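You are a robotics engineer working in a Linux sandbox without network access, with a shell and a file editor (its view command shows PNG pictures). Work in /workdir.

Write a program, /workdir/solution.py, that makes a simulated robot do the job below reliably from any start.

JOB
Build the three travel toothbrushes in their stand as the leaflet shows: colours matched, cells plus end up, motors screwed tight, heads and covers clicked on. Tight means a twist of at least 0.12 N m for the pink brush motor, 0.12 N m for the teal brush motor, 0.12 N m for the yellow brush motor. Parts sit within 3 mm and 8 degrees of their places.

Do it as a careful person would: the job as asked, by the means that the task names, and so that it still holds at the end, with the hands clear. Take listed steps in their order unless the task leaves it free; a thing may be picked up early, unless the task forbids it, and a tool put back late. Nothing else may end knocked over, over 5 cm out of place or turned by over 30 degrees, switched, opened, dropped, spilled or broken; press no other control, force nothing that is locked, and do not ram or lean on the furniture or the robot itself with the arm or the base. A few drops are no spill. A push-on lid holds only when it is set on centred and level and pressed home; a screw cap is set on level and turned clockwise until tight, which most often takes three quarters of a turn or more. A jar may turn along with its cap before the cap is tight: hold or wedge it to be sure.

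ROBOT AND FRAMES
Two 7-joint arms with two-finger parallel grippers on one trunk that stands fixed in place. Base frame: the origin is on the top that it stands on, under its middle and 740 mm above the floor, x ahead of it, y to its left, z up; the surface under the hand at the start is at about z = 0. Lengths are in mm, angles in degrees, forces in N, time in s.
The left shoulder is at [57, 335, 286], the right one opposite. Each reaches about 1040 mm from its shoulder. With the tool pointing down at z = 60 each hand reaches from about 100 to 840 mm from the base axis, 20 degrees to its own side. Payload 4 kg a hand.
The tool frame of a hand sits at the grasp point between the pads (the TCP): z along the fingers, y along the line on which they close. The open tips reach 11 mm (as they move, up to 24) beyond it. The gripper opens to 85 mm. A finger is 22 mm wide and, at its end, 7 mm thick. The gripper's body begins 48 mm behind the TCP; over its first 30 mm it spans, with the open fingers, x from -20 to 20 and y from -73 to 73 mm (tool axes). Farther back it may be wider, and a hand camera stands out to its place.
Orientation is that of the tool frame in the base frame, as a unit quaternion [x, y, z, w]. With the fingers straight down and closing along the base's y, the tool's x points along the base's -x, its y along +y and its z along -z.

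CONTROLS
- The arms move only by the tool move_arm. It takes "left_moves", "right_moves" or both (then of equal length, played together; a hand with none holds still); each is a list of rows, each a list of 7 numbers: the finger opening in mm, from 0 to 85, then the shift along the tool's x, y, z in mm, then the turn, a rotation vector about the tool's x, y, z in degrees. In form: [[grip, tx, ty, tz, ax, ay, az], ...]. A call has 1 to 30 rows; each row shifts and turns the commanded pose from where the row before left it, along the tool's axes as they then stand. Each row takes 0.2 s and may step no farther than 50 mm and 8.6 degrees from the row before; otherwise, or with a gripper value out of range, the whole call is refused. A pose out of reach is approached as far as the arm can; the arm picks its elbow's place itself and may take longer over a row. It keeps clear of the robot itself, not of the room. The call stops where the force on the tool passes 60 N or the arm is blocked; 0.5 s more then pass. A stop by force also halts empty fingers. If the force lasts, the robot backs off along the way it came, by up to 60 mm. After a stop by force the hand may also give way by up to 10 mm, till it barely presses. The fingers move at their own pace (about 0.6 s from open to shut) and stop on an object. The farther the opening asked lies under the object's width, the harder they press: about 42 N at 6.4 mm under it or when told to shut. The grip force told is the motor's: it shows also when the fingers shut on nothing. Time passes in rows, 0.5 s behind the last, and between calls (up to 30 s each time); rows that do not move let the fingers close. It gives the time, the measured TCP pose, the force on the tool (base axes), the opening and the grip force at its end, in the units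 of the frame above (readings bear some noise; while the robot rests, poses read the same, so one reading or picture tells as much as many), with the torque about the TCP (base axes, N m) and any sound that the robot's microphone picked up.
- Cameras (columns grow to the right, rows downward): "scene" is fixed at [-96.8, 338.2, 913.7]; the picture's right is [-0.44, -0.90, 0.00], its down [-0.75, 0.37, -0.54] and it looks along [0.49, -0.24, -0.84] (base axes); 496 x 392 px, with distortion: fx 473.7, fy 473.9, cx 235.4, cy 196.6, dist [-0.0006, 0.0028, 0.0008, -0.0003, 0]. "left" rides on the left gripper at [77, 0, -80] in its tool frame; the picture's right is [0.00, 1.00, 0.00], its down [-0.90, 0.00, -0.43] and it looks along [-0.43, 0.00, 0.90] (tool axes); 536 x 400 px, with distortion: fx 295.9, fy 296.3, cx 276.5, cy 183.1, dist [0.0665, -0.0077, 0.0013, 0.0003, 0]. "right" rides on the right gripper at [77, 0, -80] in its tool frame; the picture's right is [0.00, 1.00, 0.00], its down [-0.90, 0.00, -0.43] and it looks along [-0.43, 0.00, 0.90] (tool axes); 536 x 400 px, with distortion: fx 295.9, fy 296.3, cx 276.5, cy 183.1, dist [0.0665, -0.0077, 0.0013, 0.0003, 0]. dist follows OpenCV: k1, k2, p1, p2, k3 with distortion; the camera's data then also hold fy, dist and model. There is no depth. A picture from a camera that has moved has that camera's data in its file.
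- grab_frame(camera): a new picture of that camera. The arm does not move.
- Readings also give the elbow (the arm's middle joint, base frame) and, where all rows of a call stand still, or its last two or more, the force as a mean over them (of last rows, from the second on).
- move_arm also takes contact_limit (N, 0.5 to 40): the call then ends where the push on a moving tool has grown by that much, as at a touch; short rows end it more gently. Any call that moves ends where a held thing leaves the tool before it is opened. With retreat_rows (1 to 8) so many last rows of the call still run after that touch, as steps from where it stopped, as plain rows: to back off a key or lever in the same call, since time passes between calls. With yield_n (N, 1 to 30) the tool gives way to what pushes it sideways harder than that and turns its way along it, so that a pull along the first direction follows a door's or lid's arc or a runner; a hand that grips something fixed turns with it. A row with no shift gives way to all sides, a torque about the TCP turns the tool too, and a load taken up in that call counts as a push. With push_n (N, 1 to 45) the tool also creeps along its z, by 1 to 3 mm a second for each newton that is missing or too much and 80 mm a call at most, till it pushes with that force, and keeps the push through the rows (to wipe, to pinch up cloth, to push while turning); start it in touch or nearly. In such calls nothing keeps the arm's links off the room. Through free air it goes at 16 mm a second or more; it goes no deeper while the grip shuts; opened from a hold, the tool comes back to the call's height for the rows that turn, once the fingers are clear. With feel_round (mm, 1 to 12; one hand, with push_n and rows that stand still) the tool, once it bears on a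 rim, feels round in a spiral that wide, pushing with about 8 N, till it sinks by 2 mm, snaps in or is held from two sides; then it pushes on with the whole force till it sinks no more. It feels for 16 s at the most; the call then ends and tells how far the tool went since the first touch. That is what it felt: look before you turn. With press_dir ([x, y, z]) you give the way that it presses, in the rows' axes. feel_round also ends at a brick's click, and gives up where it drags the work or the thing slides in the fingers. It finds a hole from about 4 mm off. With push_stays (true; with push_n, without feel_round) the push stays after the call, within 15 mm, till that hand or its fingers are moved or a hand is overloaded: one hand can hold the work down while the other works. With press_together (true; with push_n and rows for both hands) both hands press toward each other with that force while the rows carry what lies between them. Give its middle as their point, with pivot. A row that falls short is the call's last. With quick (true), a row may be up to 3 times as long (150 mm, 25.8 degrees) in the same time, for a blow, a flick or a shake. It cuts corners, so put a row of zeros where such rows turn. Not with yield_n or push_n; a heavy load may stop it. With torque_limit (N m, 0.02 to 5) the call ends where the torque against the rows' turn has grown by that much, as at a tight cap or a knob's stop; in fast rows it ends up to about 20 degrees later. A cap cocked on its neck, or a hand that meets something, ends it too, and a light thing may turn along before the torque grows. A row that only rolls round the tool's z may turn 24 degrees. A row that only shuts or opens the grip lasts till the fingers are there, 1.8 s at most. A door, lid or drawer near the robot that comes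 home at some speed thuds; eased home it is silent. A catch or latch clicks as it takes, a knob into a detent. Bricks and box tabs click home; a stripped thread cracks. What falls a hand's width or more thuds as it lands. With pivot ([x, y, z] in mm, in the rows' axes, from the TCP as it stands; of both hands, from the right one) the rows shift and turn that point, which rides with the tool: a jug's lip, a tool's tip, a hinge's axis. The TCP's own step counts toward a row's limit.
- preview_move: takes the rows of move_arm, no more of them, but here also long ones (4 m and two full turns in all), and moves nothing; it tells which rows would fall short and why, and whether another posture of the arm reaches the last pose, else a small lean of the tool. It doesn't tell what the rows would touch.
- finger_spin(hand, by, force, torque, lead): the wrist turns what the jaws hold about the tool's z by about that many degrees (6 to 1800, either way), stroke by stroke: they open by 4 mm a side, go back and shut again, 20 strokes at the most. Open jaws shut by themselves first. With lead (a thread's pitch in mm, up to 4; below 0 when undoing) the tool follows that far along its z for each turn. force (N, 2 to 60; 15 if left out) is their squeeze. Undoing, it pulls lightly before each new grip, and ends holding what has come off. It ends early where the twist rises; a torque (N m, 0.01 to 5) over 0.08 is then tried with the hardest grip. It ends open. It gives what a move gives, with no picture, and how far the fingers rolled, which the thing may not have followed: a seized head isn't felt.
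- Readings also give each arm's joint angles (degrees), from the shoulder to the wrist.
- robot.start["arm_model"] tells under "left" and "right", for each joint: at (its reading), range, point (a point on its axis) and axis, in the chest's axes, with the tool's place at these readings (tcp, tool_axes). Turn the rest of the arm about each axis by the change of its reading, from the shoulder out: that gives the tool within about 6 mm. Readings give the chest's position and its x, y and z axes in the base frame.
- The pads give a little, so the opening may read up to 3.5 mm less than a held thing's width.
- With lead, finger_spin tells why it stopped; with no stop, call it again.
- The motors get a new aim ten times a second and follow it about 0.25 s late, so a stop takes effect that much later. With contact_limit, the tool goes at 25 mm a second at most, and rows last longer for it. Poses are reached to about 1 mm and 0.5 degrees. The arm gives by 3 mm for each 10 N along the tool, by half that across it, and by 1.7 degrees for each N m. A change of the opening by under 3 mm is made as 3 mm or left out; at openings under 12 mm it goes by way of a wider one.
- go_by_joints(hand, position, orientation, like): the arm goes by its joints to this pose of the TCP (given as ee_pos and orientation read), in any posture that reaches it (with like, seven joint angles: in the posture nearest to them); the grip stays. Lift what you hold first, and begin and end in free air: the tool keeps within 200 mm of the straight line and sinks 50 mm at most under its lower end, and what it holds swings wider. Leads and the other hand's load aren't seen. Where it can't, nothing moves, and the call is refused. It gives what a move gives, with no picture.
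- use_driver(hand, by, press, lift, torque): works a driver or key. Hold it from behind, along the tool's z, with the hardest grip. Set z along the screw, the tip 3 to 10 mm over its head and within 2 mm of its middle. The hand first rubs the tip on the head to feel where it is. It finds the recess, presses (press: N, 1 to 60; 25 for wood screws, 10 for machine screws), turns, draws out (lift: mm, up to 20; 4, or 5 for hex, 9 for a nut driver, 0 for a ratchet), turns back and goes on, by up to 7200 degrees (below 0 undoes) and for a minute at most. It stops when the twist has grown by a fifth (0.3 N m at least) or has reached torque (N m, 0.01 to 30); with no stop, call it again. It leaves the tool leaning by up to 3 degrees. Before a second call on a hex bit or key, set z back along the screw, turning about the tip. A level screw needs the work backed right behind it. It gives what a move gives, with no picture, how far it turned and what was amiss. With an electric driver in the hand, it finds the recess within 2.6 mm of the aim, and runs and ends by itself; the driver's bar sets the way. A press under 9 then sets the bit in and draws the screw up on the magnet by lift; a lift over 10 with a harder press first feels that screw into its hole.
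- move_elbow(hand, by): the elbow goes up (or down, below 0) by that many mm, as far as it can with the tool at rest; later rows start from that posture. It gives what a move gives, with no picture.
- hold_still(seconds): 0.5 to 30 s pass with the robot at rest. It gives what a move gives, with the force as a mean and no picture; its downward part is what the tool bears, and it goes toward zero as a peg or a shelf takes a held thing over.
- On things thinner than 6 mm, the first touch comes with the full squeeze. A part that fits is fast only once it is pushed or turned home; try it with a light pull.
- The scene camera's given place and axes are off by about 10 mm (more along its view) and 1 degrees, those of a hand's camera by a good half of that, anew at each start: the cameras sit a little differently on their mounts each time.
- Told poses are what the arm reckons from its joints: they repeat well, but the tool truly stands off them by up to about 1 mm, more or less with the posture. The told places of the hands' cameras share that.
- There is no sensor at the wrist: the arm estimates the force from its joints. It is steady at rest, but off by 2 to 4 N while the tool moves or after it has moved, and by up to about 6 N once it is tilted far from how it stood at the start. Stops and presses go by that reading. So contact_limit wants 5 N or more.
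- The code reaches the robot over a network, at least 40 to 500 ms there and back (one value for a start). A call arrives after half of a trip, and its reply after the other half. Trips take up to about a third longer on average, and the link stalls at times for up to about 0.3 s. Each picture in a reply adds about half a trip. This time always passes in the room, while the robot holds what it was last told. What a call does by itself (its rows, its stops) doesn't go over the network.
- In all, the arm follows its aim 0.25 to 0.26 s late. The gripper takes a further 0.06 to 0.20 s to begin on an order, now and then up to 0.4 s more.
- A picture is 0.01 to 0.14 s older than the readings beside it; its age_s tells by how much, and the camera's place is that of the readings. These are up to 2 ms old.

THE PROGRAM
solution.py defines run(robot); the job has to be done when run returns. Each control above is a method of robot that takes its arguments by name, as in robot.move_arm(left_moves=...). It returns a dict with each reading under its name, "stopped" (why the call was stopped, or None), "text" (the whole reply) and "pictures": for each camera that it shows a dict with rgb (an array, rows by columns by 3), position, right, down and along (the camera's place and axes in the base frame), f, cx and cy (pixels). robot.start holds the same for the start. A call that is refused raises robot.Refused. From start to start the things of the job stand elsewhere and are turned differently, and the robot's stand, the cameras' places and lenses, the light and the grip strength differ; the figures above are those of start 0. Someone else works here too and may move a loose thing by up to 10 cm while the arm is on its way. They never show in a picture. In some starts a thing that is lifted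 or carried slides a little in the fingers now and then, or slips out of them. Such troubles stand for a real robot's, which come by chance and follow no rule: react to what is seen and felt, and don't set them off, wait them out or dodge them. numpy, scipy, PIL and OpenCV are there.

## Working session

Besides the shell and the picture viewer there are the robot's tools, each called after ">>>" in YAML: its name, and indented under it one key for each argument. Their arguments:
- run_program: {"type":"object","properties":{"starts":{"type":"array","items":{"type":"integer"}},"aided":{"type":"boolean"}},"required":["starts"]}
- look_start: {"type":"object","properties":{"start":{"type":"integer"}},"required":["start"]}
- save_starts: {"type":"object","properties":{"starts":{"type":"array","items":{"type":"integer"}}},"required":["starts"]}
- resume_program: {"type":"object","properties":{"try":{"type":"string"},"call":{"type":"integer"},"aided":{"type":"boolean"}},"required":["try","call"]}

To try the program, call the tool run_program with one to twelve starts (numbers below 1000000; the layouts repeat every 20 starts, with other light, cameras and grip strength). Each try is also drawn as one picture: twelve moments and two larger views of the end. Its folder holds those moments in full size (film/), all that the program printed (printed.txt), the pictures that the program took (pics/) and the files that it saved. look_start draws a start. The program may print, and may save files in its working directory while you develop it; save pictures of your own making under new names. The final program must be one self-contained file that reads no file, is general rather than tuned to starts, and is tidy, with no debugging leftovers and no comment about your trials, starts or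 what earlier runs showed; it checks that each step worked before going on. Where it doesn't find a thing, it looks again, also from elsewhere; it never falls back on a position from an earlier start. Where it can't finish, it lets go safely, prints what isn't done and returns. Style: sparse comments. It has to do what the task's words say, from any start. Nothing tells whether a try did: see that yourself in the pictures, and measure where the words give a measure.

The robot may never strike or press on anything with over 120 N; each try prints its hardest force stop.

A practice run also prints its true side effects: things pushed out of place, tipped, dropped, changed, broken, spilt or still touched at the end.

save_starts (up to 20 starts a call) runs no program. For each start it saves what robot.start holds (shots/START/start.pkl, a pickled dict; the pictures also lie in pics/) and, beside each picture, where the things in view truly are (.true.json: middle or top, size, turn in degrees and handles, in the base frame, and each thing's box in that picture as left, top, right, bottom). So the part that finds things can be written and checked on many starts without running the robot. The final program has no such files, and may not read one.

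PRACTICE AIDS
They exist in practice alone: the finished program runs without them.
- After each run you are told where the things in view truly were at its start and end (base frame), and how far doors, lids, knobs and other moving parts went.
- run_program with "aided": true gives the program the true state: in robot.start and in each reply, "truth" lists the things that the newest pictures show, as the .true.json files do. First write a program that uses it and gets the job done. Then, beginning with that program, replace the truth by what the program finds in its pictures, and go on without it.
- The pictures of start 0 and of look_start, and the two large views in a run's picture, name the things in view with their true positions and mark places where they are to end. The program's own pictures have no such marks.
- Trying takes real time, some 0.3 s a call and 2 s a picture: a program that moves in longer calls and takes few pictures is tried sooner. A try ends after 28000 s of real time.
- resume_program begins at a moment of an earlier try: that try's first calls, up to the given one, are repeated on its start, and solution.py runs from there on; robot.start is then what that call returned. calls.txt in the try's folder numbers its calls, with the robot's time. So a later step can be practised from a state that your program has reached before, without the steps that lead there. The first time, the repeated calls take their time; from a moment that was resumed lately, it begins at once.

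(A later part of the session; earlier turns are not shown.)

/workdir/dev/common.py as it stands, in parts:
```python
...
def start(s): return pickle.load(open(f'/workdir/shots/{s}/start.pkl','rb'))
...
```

```bash
cd /workdir; for r in 007 008 009 010 011; do echo "== $r"; sed -n '/^def run/,$p' runs/${r}_start0/solution.py | cut -c1-200 | head -22; done; echo; cut -c1-200 runs/012_start0/printed.txt | tail -42
```

```text
== 007
def run(robot):
    A=Arm(robot,'left'); A.grip=23.
    hh=np.array([368.85,77.5,4]); R=hand_frame(86)
    A.go(at(A.p,130)); A.gbj(at(hh,110),R)
    A.go(at(hh,86),extra=3); A.look()
    A.go(at(hh,71),step=2,contact_limit=6); A.still(); A.look(); A.tell('ring')
    A.jaws(36); A.go(at(hh,110),extra=2); A.look(); A.tell('ring','pink brush handle')
    # motor: relay
    c=np.array([221,206,13.]); ax=heading(139)
    R=hand_frame(139,20); g=c-10*ax
    A.go([330,150,170],grip=45)
    A.gbj(g-90*R[:,2],R,like=[-10,45,-70,135,60,60,-100]); A.still(); v=A.look()
    f=Fit([v],'motor','pink',c-31.5*ax,ax,LY); print(f.base,bearing(f.axis),f.match)
    g=f.base+22*f.axis; R=hand_frame(bearing(f.axis),20)
    tcp=g-15*R[:,2]
    A.go(tcp-40*R[:,2],R); A.go(tcp,step=10,contact_limit=8); A.jaws(0); A.look()
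    A.go(tcp+[0,0,100]); 
    R2=hand_frame(-60,20); g2=np.array([400,220,13.]); 
    A.gbj(g2-15*R2[:,2]+[0,0,100],R2,like=[0,40,-20,100,20,50,170]); A.go(A.cp-[0,0,99.5],step=20); A.jaws(45); A.go(A.cp+[0,0,100]); A.look(); A.tell('pink brush motor')
    ax=heading(-60); R=hand_frame(-60,-45)
    A.gbj(g2-80*R[:,2]+[0,0,20],R); A.still(); v=A.look()
    f=Fit([v],'motor','pink',g2-22*ax,ax,LY); print(f.base,bearing(f.axis),f.match)
== 008
def run(robot):
    A=Arm(robot,'left'); A.grip=45.
    hh=np.array([368.85,77.5,4]); R=hand_frame(86)
    A.go(A.cp+[0,0,60]); A.gbj([400,220,110],R,like=[10,30,-20,110,20,45,35])
    m=two_looks(A,'motor','pink',np.array([401,219,0.]),100,[170,86])
    A.go(at(m,43),step=15,extra=2); A.jaws(0); A.look(); print('off',A.p-m); off=A.p-m
    A.go(at(m,140)); A.go(at(hh,140)); A.go(at(hh,off[2]+62+4),extra=3); A.look()
    A.go(at(hh,off[2]+50),step=2,contact_limit=6); A.still(); A.look(); A.tell('pink brush motor','pink brush handle')
    print('base z',A.p[2]-off[2])
    for k in range(8):
        A.play([[0,0,0,0,0,0,7.5]]*4,'turn',push_n=6); A.still(); A.look(); A.tell('pink brush motor','pink brush handle')
        if A.last['left_joint angles'][6]>150: break
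    print(A.last['text'])
    A.spin(by=360,lead=2,force=20,torque=0.2); A.look(); A.tell('pink brush motor','pink brush handle','stand')
    A.spin(by=360,lead=2,force=20,torque=0.2); A.look(); A.tell('pink brush motor','pink brush handle','stand')
== 009
def run(robot):
    A=Arm(robot,'left'); A.grip=0.
    hh=np.array([368.85,77.5,4]); yaws(A)
    for stroke in range(3):
        A.jaws(36); z=A.p[2]
        A.go(at(hh,z+3),hand_frame(30),tag=None); A.go(at(hh,z+3),hand_frame(140),tag=None); A.go(at(hh,97.5-1.3*stroke),hand_frame(140),extra=2); A.jaws(0); yaws(A)
        for k in range(6):
            A.play([[0,0,0,0,0,0,0]]*(3 if k==0 else 0)+[[0,0,0,0,0,0,5]]*6+[[0,0,0,0,0,0,0]],'turn',push_n=14); yaws(A)
== 010
def run(robot):
    A=Arm(robot,'left'); A.grip=0.
    hh=np.array([368.6,77.6,4]); yaws(A)
    for stroke,push in enumerate((8,14,22)):
        A.jaws(36); A.gbj(at(hh,100),hand_frame(30)); A.gbj(at(hh,100),hand_frame(140),like=[25,30,-20,110,20,45,-10]); A.go(at(hh,94),extra=2); A.jaws(0); yaws(A)
        for k in range(9 if stroke==0 else 5):
            A.play([[0,0,0,0,0,0,0]]*(3 if k==0 else 0)+[[0,0,0,0,0,0,3]]*5+[[0,0,0,0,0,0,0]],'turn',push_n=push); yaws(A)
== 011
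def run(robot):
    A=Arm(robot,'left'); A.grip=0.
    hh=np.array([368.6,77.2,4]); yaws(A)
    for stroke,push in enumerate((14,22,30,40)):
        A.jaws(36); A.cp,A.cR=A.p,A.R; A.go(at(A.p,140)); A.gbj(at(hh,140),hand_frame(140),like=[25,30,-20,110,20,45,-10]); A.go(at(hh,117),extra=2); A.jaws(0); yaws(A)
        for k in range(3 if stroke==0 else 2):
            A.play([[0,0,0,0,0,0,0]]*(5 if k==0 else 0)+[[0,0,0,0,0,0,4]]*(10 if stroke==0 else 6)+[[0,0,0,0,0,0,0]],'turn',push_n=push,push_stays=True); yaws(A)
        avg(A)
        A.jaws(36); A.still(); avg(A)

      handle -177.0 motor (169.0, [368.0, 76.0, 84.0], 1) rel 14.0 tool 139.8 stand ([438.0, 72.0, 12.0], -4.0)
[426.9] turn 22 0.1 p [369.3, 75.0, 116.2] F [-0.1, 1.6, 1.7] M [-0.17, 0.03, 0.09] w 19.6 gf 41.8 ['stopped in row 21 (left hand): the torque grew by the amount asked; the commanded pose is now the m
      handle -177.0 motor (116.0, [369.0, 75.0, 84.0], 1) rel 67.0 tool 86.5 stand ([438.0, 72.0, 12.0], -4.0)
[427.8] ease p [369.3, 75.3, 122.9] F [-0.6, 1.1, -1.3] M [-0.13, -0.01, -0.05] w 19.6 gf 41.9 
[429.0] jaws 36 p [369.3, 75.3, 122.9] F [-0.4, 1.2, -0.6] M [-0.13, -0.04, -0.08] w 36.4 gf 0.0 
[429.8] go err [-0.2, 0.3, 0.3] p [369.1, 75.6, 140.3] F [-0.2, -0.2, -1.3] M [-0.06, -0.08, 0.07] w 36.4 gf 0.1 
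[432.8] gbj [21.6, 26.8, -24.0, 109.0, 14.3, 47.2, -13.3] p [368.4, 76.7, 140.1] F [-0.6, 0.8, -0.9] M [-0.01, -0.12, -0.05] w 36.4 gf 0.1 
[434.0] go err [0.1, -0.2, 0.1] p [368.7, 77.0, 117.1] F [0.1, 0.9, -0.4] M [0.03, -0.04, 0.12] w 36.4 gf 0.1 
[435.2] jaws 0 p [368.8, 76.9, 117.2] F [0.1, 0.8, 0.0] M [-0.04, 0.0, 0.12] w 20.0 gf 42.0 
      handle -174.0 motor (119.0, [368.0, 76.0, 84.0], 0) rel 67.0 tool 140.1 stand ([438.0, 72.0, 12.0], -4.0)
[437.9] turn 22 0.15 p [369.6, 75.3, 117.2] F [-0.5, 1.5, 0.4] M [-0.05, -0.09, 0.07] w 20.0 gf 41.3 ['stopped in row 9 (left hand): the torque grew by the amount asked; the commanded pose is now the 
      handle -177.0 motor (113.0, [369.0, 75.0, 84.0], 1) rel 70.0 tool 132.7 stand ([438.0, 72.0, 12.0], -4.0)
[438.9] ease p [369.5, 75.7, 123.4] F [-0.3, 1.2, -1.8] M [-0.11, -0.11, 0.08] w 20.0 gf 42.2 
[439.9] jaws 36 p [369.5, 75.7, 123.4] F [-0.3, 1.2, -1.4] M [-0.08, -0.17, 0.09] w 36.4 gf 0.0 
[440.7] go err [0.1, -0.3, 1.0] p [369.6, 75.4, 141.0] F [0.3, 1.1, -0.4] M [-0.19, 0.0, 0.03] w 36.4 gf 0.1 
[441.8] gbj [21.9, 26.7, -23.8, 109.1, 14.4, 47.1, -13.3] p [368.9, 77.0, 140.2] F [-0.3, -0.2, -0.6] M [0.04, -0.13, -0.01] w 36.4 gf 0.0 
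[443.0] go err [-0.5, 0.0, -0.2] p [368.1, 77.2, 116.8] F [-1.0, 0.6, -0.1] M [-0.14, -0.19, 0.0] w 36.4 gf 0.1 
[444.0] jaws 0 p [368.8, 76.9, 117.2] F [-0.4, 0.3, -0.2] M [-0.16, -0.21, 0.04] w 20.0 gf 41.8 
      handle -176.0 motor (114.0, [368.0, 76.0, 84.0], 0) rel 70.0 tool 140.0 stand ([438.0, 72.0, 12.0], -4.0)
[446.3] turn 22 0.2 p [369.5, 76.2, 117.2] F [-1.0, 0.6, 1.1] M [0.02, -0.15, -0.08] w 20.0 gf 41.4 ['stopped in row 8 (left hand): the torque grew by the amount asked; the commanded pose is now the m
      handle -177.0 motor (112.0, [369.0, 76.0, 84.0], 1) rel 71.0 tool 138.4 stand ([438.0, 72.0, 12.0], -4.0)
[447.3] ease p [369.9, 76.0, 123.6] F [-1.2, 0.1, -1.1] M [0.04, -0.3, -0.05] w 20.0 gf 41.7 
[448.5] jaws 36 p [369.9, 76.0, 123.5] F [-0.6, 0.1, -0.9] M [0.04, -0.35, -0.06] w 36.4 gf 0.2 
[449.4] go err [0.7, -0.2, 0.6] p [370.6, 75.8, 140.6] F [0.3, -0.1, -0.8] M [0.08, 0.0, -0.03] w 36.4 gf 0.0 
[450.2] gbj [21.8, 26.6, -23.7, 109.3, 14.1, 46.9, -13.1] p [368.7, 77.3, 140.4] F [-0.1, -0.1, -0.4] M [0.01, -0.06, 0.0] w 36.4 gf 0.1 
[451.5] go err [0.1, -0.3, 0.2] p [368.7, 76.9, 117.2] F [-1.0, 0.4, 0.6] M [-0.03, -0.19, -0.04] w 36.4 gf 0.0 
[452.5] jaws 0 p [368.7, 76.9, 117.3] F [-1.2, 0.3, 1.0] M [-0.03, -0.2, -0.04] w 19.6 gf 41.8 
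      handle -178.0 motor (111.0, [368.0, 76.0, 84.0], 0) rel 71.0 tool 140.1 stand ([438.0, 72.0, 12.0], -4.0)
[454.8] turn 30 0.2 p [370.1, 76.5, 117.4] F [-1.4, 0.6, 0.0] M [-0.03, -0.13, 0.02] w 19.6 gf 41.8 ['stopped in row 8 (left hand): the torque grew by the amount asked; the commanded pose is now the m
      handle -179.0 motor (109.0, [369.0, 76.0, 84.0], 1) rel 72.0 tool 138.1 stand ([438.0, 72.0, 12.0], -4.0)
[455.8] ease p [369.9, 75.9, 126.0] F [-1.3, 0.9, -2.0] M [-0.09, -0.2, -0.07] w 19.6 gf 41.7 
[457.0] jaws 36 p [370.1, 75.9, 126.0] F [-1.5, 1.0, -1.3] M [-0.12, -0.24, -0.07] w 36.4 gf 0.1 
[457.8] go err [-0.3, -0.2, 0.6] p [369.8, 75.7, 140.6] F [0.0, 0.8, -1.2] M [-0.12, -0.02, 0.07] w 36.4 gf 0.0 
[458.7] gbj [22.2, 26.6, -23.4, 109.2, 14.2, 46.9, -13.1] p [368.9, 76.7, 140.1] F [0.1, 1.0, -0.7] M [-0.27, 0.0, 0.09] w 36.4 gf 0.1 
[459.9] go err [-0.2, 0.1, 0.0] p [368.4, 77.3, 117.0] F [-0.9, 0.3, 0.3] M [-0.13, -0.26, -0.02] w 36.4 gf 0.1 
[461.1] jaws 0 p [368.5, 77.2, 117.2] F [-0.8, 0.0, 0.7] M [-0.11, -0.23, 0.01] w 19.6 gf 42.1 
      handle 178.0 motor (105.0, [368.0, 76.0, 83.0], 0) rel 73.0 tool 139.9 stand ([438.0, 72.0, 12.0], -4.0)
[464.8] turn 30 0.3 p [370.5, 75.4, 117.4] F [-1.6, -0.4, 0.8] M [-0.08, -0.23, 0.0] w 19.6 gf 41.9 ['stopped in row 13 (left hand): the torque grew by the amount asked; the commanded pose is now the 
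      handle 165.0 motor (86.0, [370.0, 75.0, 84.0], 2) rel 79.0 tool 119.7 stand ([438.0, 72.0, 12.0], -4.0)
[465.8] ease p [370.3, 75.5, 125.3] F [-1.1, -1.2, -2.0] M [-0.02, -0.3, -0.03] w 19.6 gf 41.9 
[467.0] jaws 36 p [370.3, 75.7, 126.3] F [-0.9, -0.4, -1.0] M [0.05, -0.25, -0.02] w 36.4 gf 0.0 
[467.8] go err [-0.2, 0.5, -0.1] p [370.1, 76.2, 139.9] F [-0.7, -0.4, -1.1] M [0.12, -0.22, 0.08] w 36.4 gf 0.0 
```

```bash
cd /workdir; cut -c1-190 runs/014_start0/printed.txt | tail -22;  cut -c1-190 runs/019_start0/printed.txt | tail -24; python3 - <<'E'
import pickle
S=pickle.load(open('/workdir/runs/021_start0/shots.pkl','rb'))
print(S[0].keys()); print(S[0]['age_s']); print(S[0]['read'].keys())
import json
st=pickle.load(open('/workdir/shots/0/start.pkl','rb')); print(st['arm_model']['left']['range'])
E
```

```text
[505.8] go err [0.3, -0.3, 0.2] p [175.6, 29.4, 51.2] F [-0.9, 0.5, -1.3] M [-0.06, -0.25, 0.04] w 12.4 gf 41.8 
[507.6] go err [0.0, 0.5, 0.6] p [175.3, 30.2, 190.6] F [0.6, 0.1, -1.7] M [0.03, 0.02, -0.01] w 12.4 gf 42.1 
   truth pink brush head [175.0, 30.0, 195.0] -173.0 0
[510.7] gbj [57.2, 22.2, 24.5, 108.3, -11.4, 51.7, -113.4] p [369.5, 78.2, 169.9] F [-1.1, -1.1, 0.0] M [0.18, -0.2, 0.03] w 12.4 gf 41.7 
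[512.1] go err [-0.2, -0.4, 0.2] p [369.3, 77.8, 150.2] F [-0.4, 0.0, 0.0] M [0.05, -0.14, 0.03] w 12.4 gf 41.4 
   truth pink brush handle [369.0, 77.0, 33.0] 164.0 0
   truth pink brush motor [369.0, 77.0, 83.0] 86.0 0
   truth pink brush head [369.0, 77.0, 155.0] 177.0 0
   truth pink brush cover [320.0, -32.0, 13.0] 78.0 90
[514.5] go err [0.0, -0.4, 10.5] p [369.5, 77.8, 138.5] F [-0.4, -0.6, -0.7] M [0.15, -0.1, -0.07] w 12.4 gf 41.6 ["stopped in row 8 (left hand): the force on the tool changed by as much as 
   truth pink brush handle [369.0, 77.0, 33.0] 164.0 0
   truth pink brush motor [369.0, 77.0, 83.0] 86.0 0
   truth pink brush head [369.0, 77.0, 143.0] 177.0 0
   truth pink brush cover [320.0, -32.0, 13.0] 78.0 90
[516.5] push 8 p [370.4, 77.1, 135.3] F [-1.0, -0.1, 6.6] M [0.12, -0.13, 0.01] w 12.4 gf 41.9 
   truth pink brush head [370.0, 77.0, 140.0] 177.0 1
[518.5] push 14 p [370.8, 76.8, 134.1] F [-1.9, -0.3, 13.7] M [0.25, -0.17, -0.01] w 12.4 gf 42.1 
   truth pink brush head [370.0, 76.0, 139.0] 177.0 1
[520.4] push 20 p [371.5, 76.3, 133.3] F [-3.0, 0.2, 19.9] M [0.18, -0.18, -0.02] w 12.4 gf 42.1 
   truth pink brush head [371.0, 76.0, 138.0] 177.0 1
[522.4] push 26 p [371.7, 75.8, 129.4] F [-3.8, 1.0, 26.7] M [0.18, -0.01, -0.01] w 12.4 gf 41.7 ['heard: snap']
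   truth pink brush head [371.0, 75.0, 134.0] 177.0 0
[624.6] jaws 42 p [370.0, 87.6, 163.4] F [-0.7, -0.1, 0.1] M [0.05, -0.13, -0.01] w 42.4 gf 0.0 
   truth pink brush handle [368.0, 75.0, 33.0] 171.0 0
   truth pink brush motor [368.0, 75.0, 83.0] 92.0 0
   truth pink brush head [368.0, 75.0, 134.0] -176.0 1
   truth pink brush cover [369.0, 75.0, 135.0] 97.0 0
[626.1] go err [0.4, 0.8, 0.8] p [373.4, 130.7, 206.6] F [-0.6, -1.3, -0.2] M [0.22, -0.29, 0.02] w 42.4 gf 0.1 
[627.1] go err [-0.2, 0.3, 0.7] p [373.2, 131.0, 260.7] F [-0.6, -0.6, -1.7] M [-0.14, -0.21, -0.07] w 42.4 gf 0.1 
[630.8] gbj [-97.3, -29.1, -110.7, 97.3, 151.6, -74.0, 86.5] p [368.6, 75.4, 249.4] F [-0.5, 1.0, -0.8] M [-0.23, -0.23, 0.06] w 42.4 gf 0.0 
[632.0] jaws 0 p [368.4, 75.3, 249.9] F [0.1, 0.8, -0.1] M [-0.16, -0.19, 0.09] w 0.0 gf 31.4 
[636.6] go err [0.5, 0.1, 5.9] p [368.8, 75.6, 200.9] F [-0.3, 0.2, 1.8] M [0.05, -0.06, 0.08] w 0.0 gf 31.5 ["stopped in row 19 (left hand): the force on the tool changed by as much as was 
   truth pink brush handle [368.0, 75.0, 33.0] 171.0 0
   truth pink brush motor [368.0, 75.0, 83.0] 92.0 0
   truth pink brush head [368.0, 75.0, 134.0] -176.0 1
   truth pink brush cover [369.0, 75.0, 135.0] 97.0 0
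[638.4] push 10 p [369.5, 75.6, 200.9] F [-0.4, 0.9, 9.7] M [0.02, 0.07, 0.08] w 0.0 gf 31.6 
   truth pink brush cover [369.0, 75.0, 135.0] 97.0 0
[640.4] push 16 p [370.2, 75.4, 199.8] F [-1.2, 1.7, 16.3] M [0.0, 0.07, 0.13] w 0.0 gf 32.3 ['heard: snap']
   truth pink brush cover [370.0, 75.0, 134.0] 97.0 1
[642.1] go err [-1.6, 0.1, -6.0] p [368.6, 75.5, 254.0] F [-0.1, 0.1, -0.9] M [0.09, -0.11, 0.01] w 0.0 gf 31.8 
[643.9] jaws 85 p [368.6, 75.5, 253.5] F [-0.2, 0.0, -1.0] M [0.1, -0.1, 0.03] w 85.2 gf 0.1 
   truth pink brush handle [368.0, 75.0, 33.0] 171.0 0
   truth pink brush motor [368.0, 75.0, 83.0] 92.0 0
   truth pink brush head [368.0, 75.0, 134.0] -176.0 1
   truth pink brush cover [368.0, 75.0, 134.0] 97.0 0
dict_keys(['position', 'right', 'down', 'along', 'f', 'cx', 'cy', 'fy', 'dist', 'model', 'age_s', 'rgb', 'side', 'truth', 'n', 'read'])
0.031
dict_keys(['stopped', 't', 'left_ee_pos', 'left_orientation', 'left_contact_force', 'left_mean force', 'left_moment', 'left_grip_width', 'left_gripper_force', 'left_joint angles', 'left_elbow', 'right_ee_pos', 'right_orientation', 'right_contact_force', 'right_mean force', 'right_moment', 'right_grip_width', 'right_gripper_force', 'right_joint angles', 'right_elbow', "left joints allow a turn about the tool's z of", 'chest position', 'chest axes'])
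[[-175.0, 175.0], [-126.0, 126.0], [-175.0, 175.0], [2.0, 145.0], [-175.0, 175.0], [-117.0, 117.0], [-175.0, 175.0]]
```

```bash
cd /workdir; cut -c1-260 runs/012_start0/printed.txt | head -34 | grep -v "^\[.*gbj" | cut -c1-170; grep -h "heard" runs/0*/printed.txt | sed 's/.*heard/heard/' | sort | uniq -c; grep -h -o "stopped in row.*" runs/0*/printed.txt | sed 's/row [0-9]*//' | cut -c1-160 | sort | uniq -c
```

```text
      handle 164.0 motor (158.0, [367.0, 77.0, 84.0], 0) rel 6.0 tool -39.8 stand ([438.0, 73.0, 12.0], -4.0)
[348.9] jaws 36 p [369.6, 76.4, 86.5] F [-0.1, 1.0, 0.5] M [-0.17, -0.12, -0.02] w 36.0 gf 0.1 
[349.9] go err [-1.4, 2.5, -7.3] p [368.2, 78.9, 132.7] F [-0.1, 0.2, -0.7] M [-0.13, -0.06, -0.05] w 36.0 gf 0.1 
[362.0] air 0.02 p [368.7, 76.9, 140.3] F [0.5, 1.4, -0.8] M [-0.28, 0.17, 0.12] w 36.0 gf 0.1 ['stopped in row 14 (left hand): the torque grew by the amount asked; the c
   tool 91.94479021468092
[365.4] air 0.02 p [369.2, 76.5, 141.0] F [-0.4, 0.4, -1.0] M [-0.05, -0.14, -0.07] w 36.0 gf 0.1 
   tool 44.155927931922726
[371.8] air 0.05 p [369.1, 77.1, 139.8] F [0.1, 0.1, 0.3] M [-0.05, -0.05, 0.05] w 36.0 gf 0.1 ['stopped in row 6 (left hand): the torque grew by the amount asked; the co
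   tool 132.4590906688219
[374.4] air 0.05 p [368.6, 76.6, 139.6] F [-0.4, 0.4, -0.6] M [-0.12, -0.07, 0.01] w 36.0 gf 0.0 ['stopped in row 10 (left hand): the torque grew by the amount asked; the
   tool 106.42047118615623
[381.2] air 0.1 p [369.2, 77.0, 140.0] F [0.3, 0.3, -0.2] M [0.02, 0.02, -0.03] w 36.0 gf 0.0 
   tool 92.10687820583547
[385.5] air 0.1 p [368.7, 76.9, 140.2] F [-0.4, 0.8, -1.3] M [-0.12, -0.04, 0.05] w 36.0 gf 0.1 
   tool 44.04985122261982
[393.7] air 0.15 p [368.1, 77.1, 139.9] F [-0.7, 0.4, -0.3] M [0.02, -0.17, 0.05] w 36.0 gf 0.0 
   tool 91.78291638424255
[397.1] air 0.15 p [368.9, 77.2, 140.5] F [0.4, 0.7, -0.3] M [-0.08, -0.06, 0.08] w 36.0 gf 0.1 
   tool 44.155927931922726
[403.0] go err [-0.2, 0.2, 0.0] p [368.4, 77.4, 117.0] F [-0.3, 0.3, -0.1] M [-0.04, -0.13, 0.02] w 36.0 gf 0.0 
[404.2] jaws 0 p [368.5, 77.3, 117.1] F [-0.5, 0.0, 0.3] M [-0.06, -0.13, 0.02] w 19.6 gf 41.3 
      handle 176.0 motor (171.0, [368.0, 77.0, 84.0], 1) rel 5.0 tool 140.0 stand ([438.0, 72.0, 12.0], -4.0)
[406.7] turn 14 0.05 p [369.2, 76.3, 117.0] F [-0.4, 0.1, 0.3] M [0.02, -0.08, 0.01] w 19.6 gf 42.4 ['stopped in row 9 (left hand): the torque grew by the amount asked; t
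      handle 178.0 motor (167.0, [368.0, 76.0, 84.0], 1) rel 11.0 tool 136.2 stand ([438.0, 72.0, 12.0], -4.0)
[407.6] ease p [369.0, 76.3, 120.5] F [-0.2, -0.1, -1.3] M [0.02, -0.21, -0.07] w 19.6 gf 42.2 
[408.7] jaws 36 p [369.1, 76.2, 120.6] F [0.0, -0.2, -0.5] M [0.05, -0.17, -0.09] w 36.4 gf 0.2 
[409.5] go err [0.6, -0.1, 0.5] p [369.7, 76.1, 140.5] F [0.4, -0.1, -1.2] M [-0.03, 0.1, 0.08] w 36.4 gf 0.0 
[411.6] go err [0.3, 0.2, -0.2] p [368.9, 77.4, 116.8] F [-0.6, 0.0, 0.0] M [0.01, -0.16, 0.08] w 36.4 gf 0.1 
      2 heard: snap']
      6 stopped in  (left hand): the force on the tool changed by as much as was asked; the commanded pose now lies on the row's line, as far along as the tool got"]
      2 stopped in  (left hand): the held thing left the tool; the commanded pose is now the measured one']
     10 stopped in  (left hand): the torque grew by the amount asked; the commanded pose is now the measured one']
      1 stopped in  (right hand)', 'truth', 'pictures']) dict_keys([]) 2.243408441543579
      2 stopped in  (right hand): the arm was blocked (upper arm on something outside); the commanded pose is now the measured one
```

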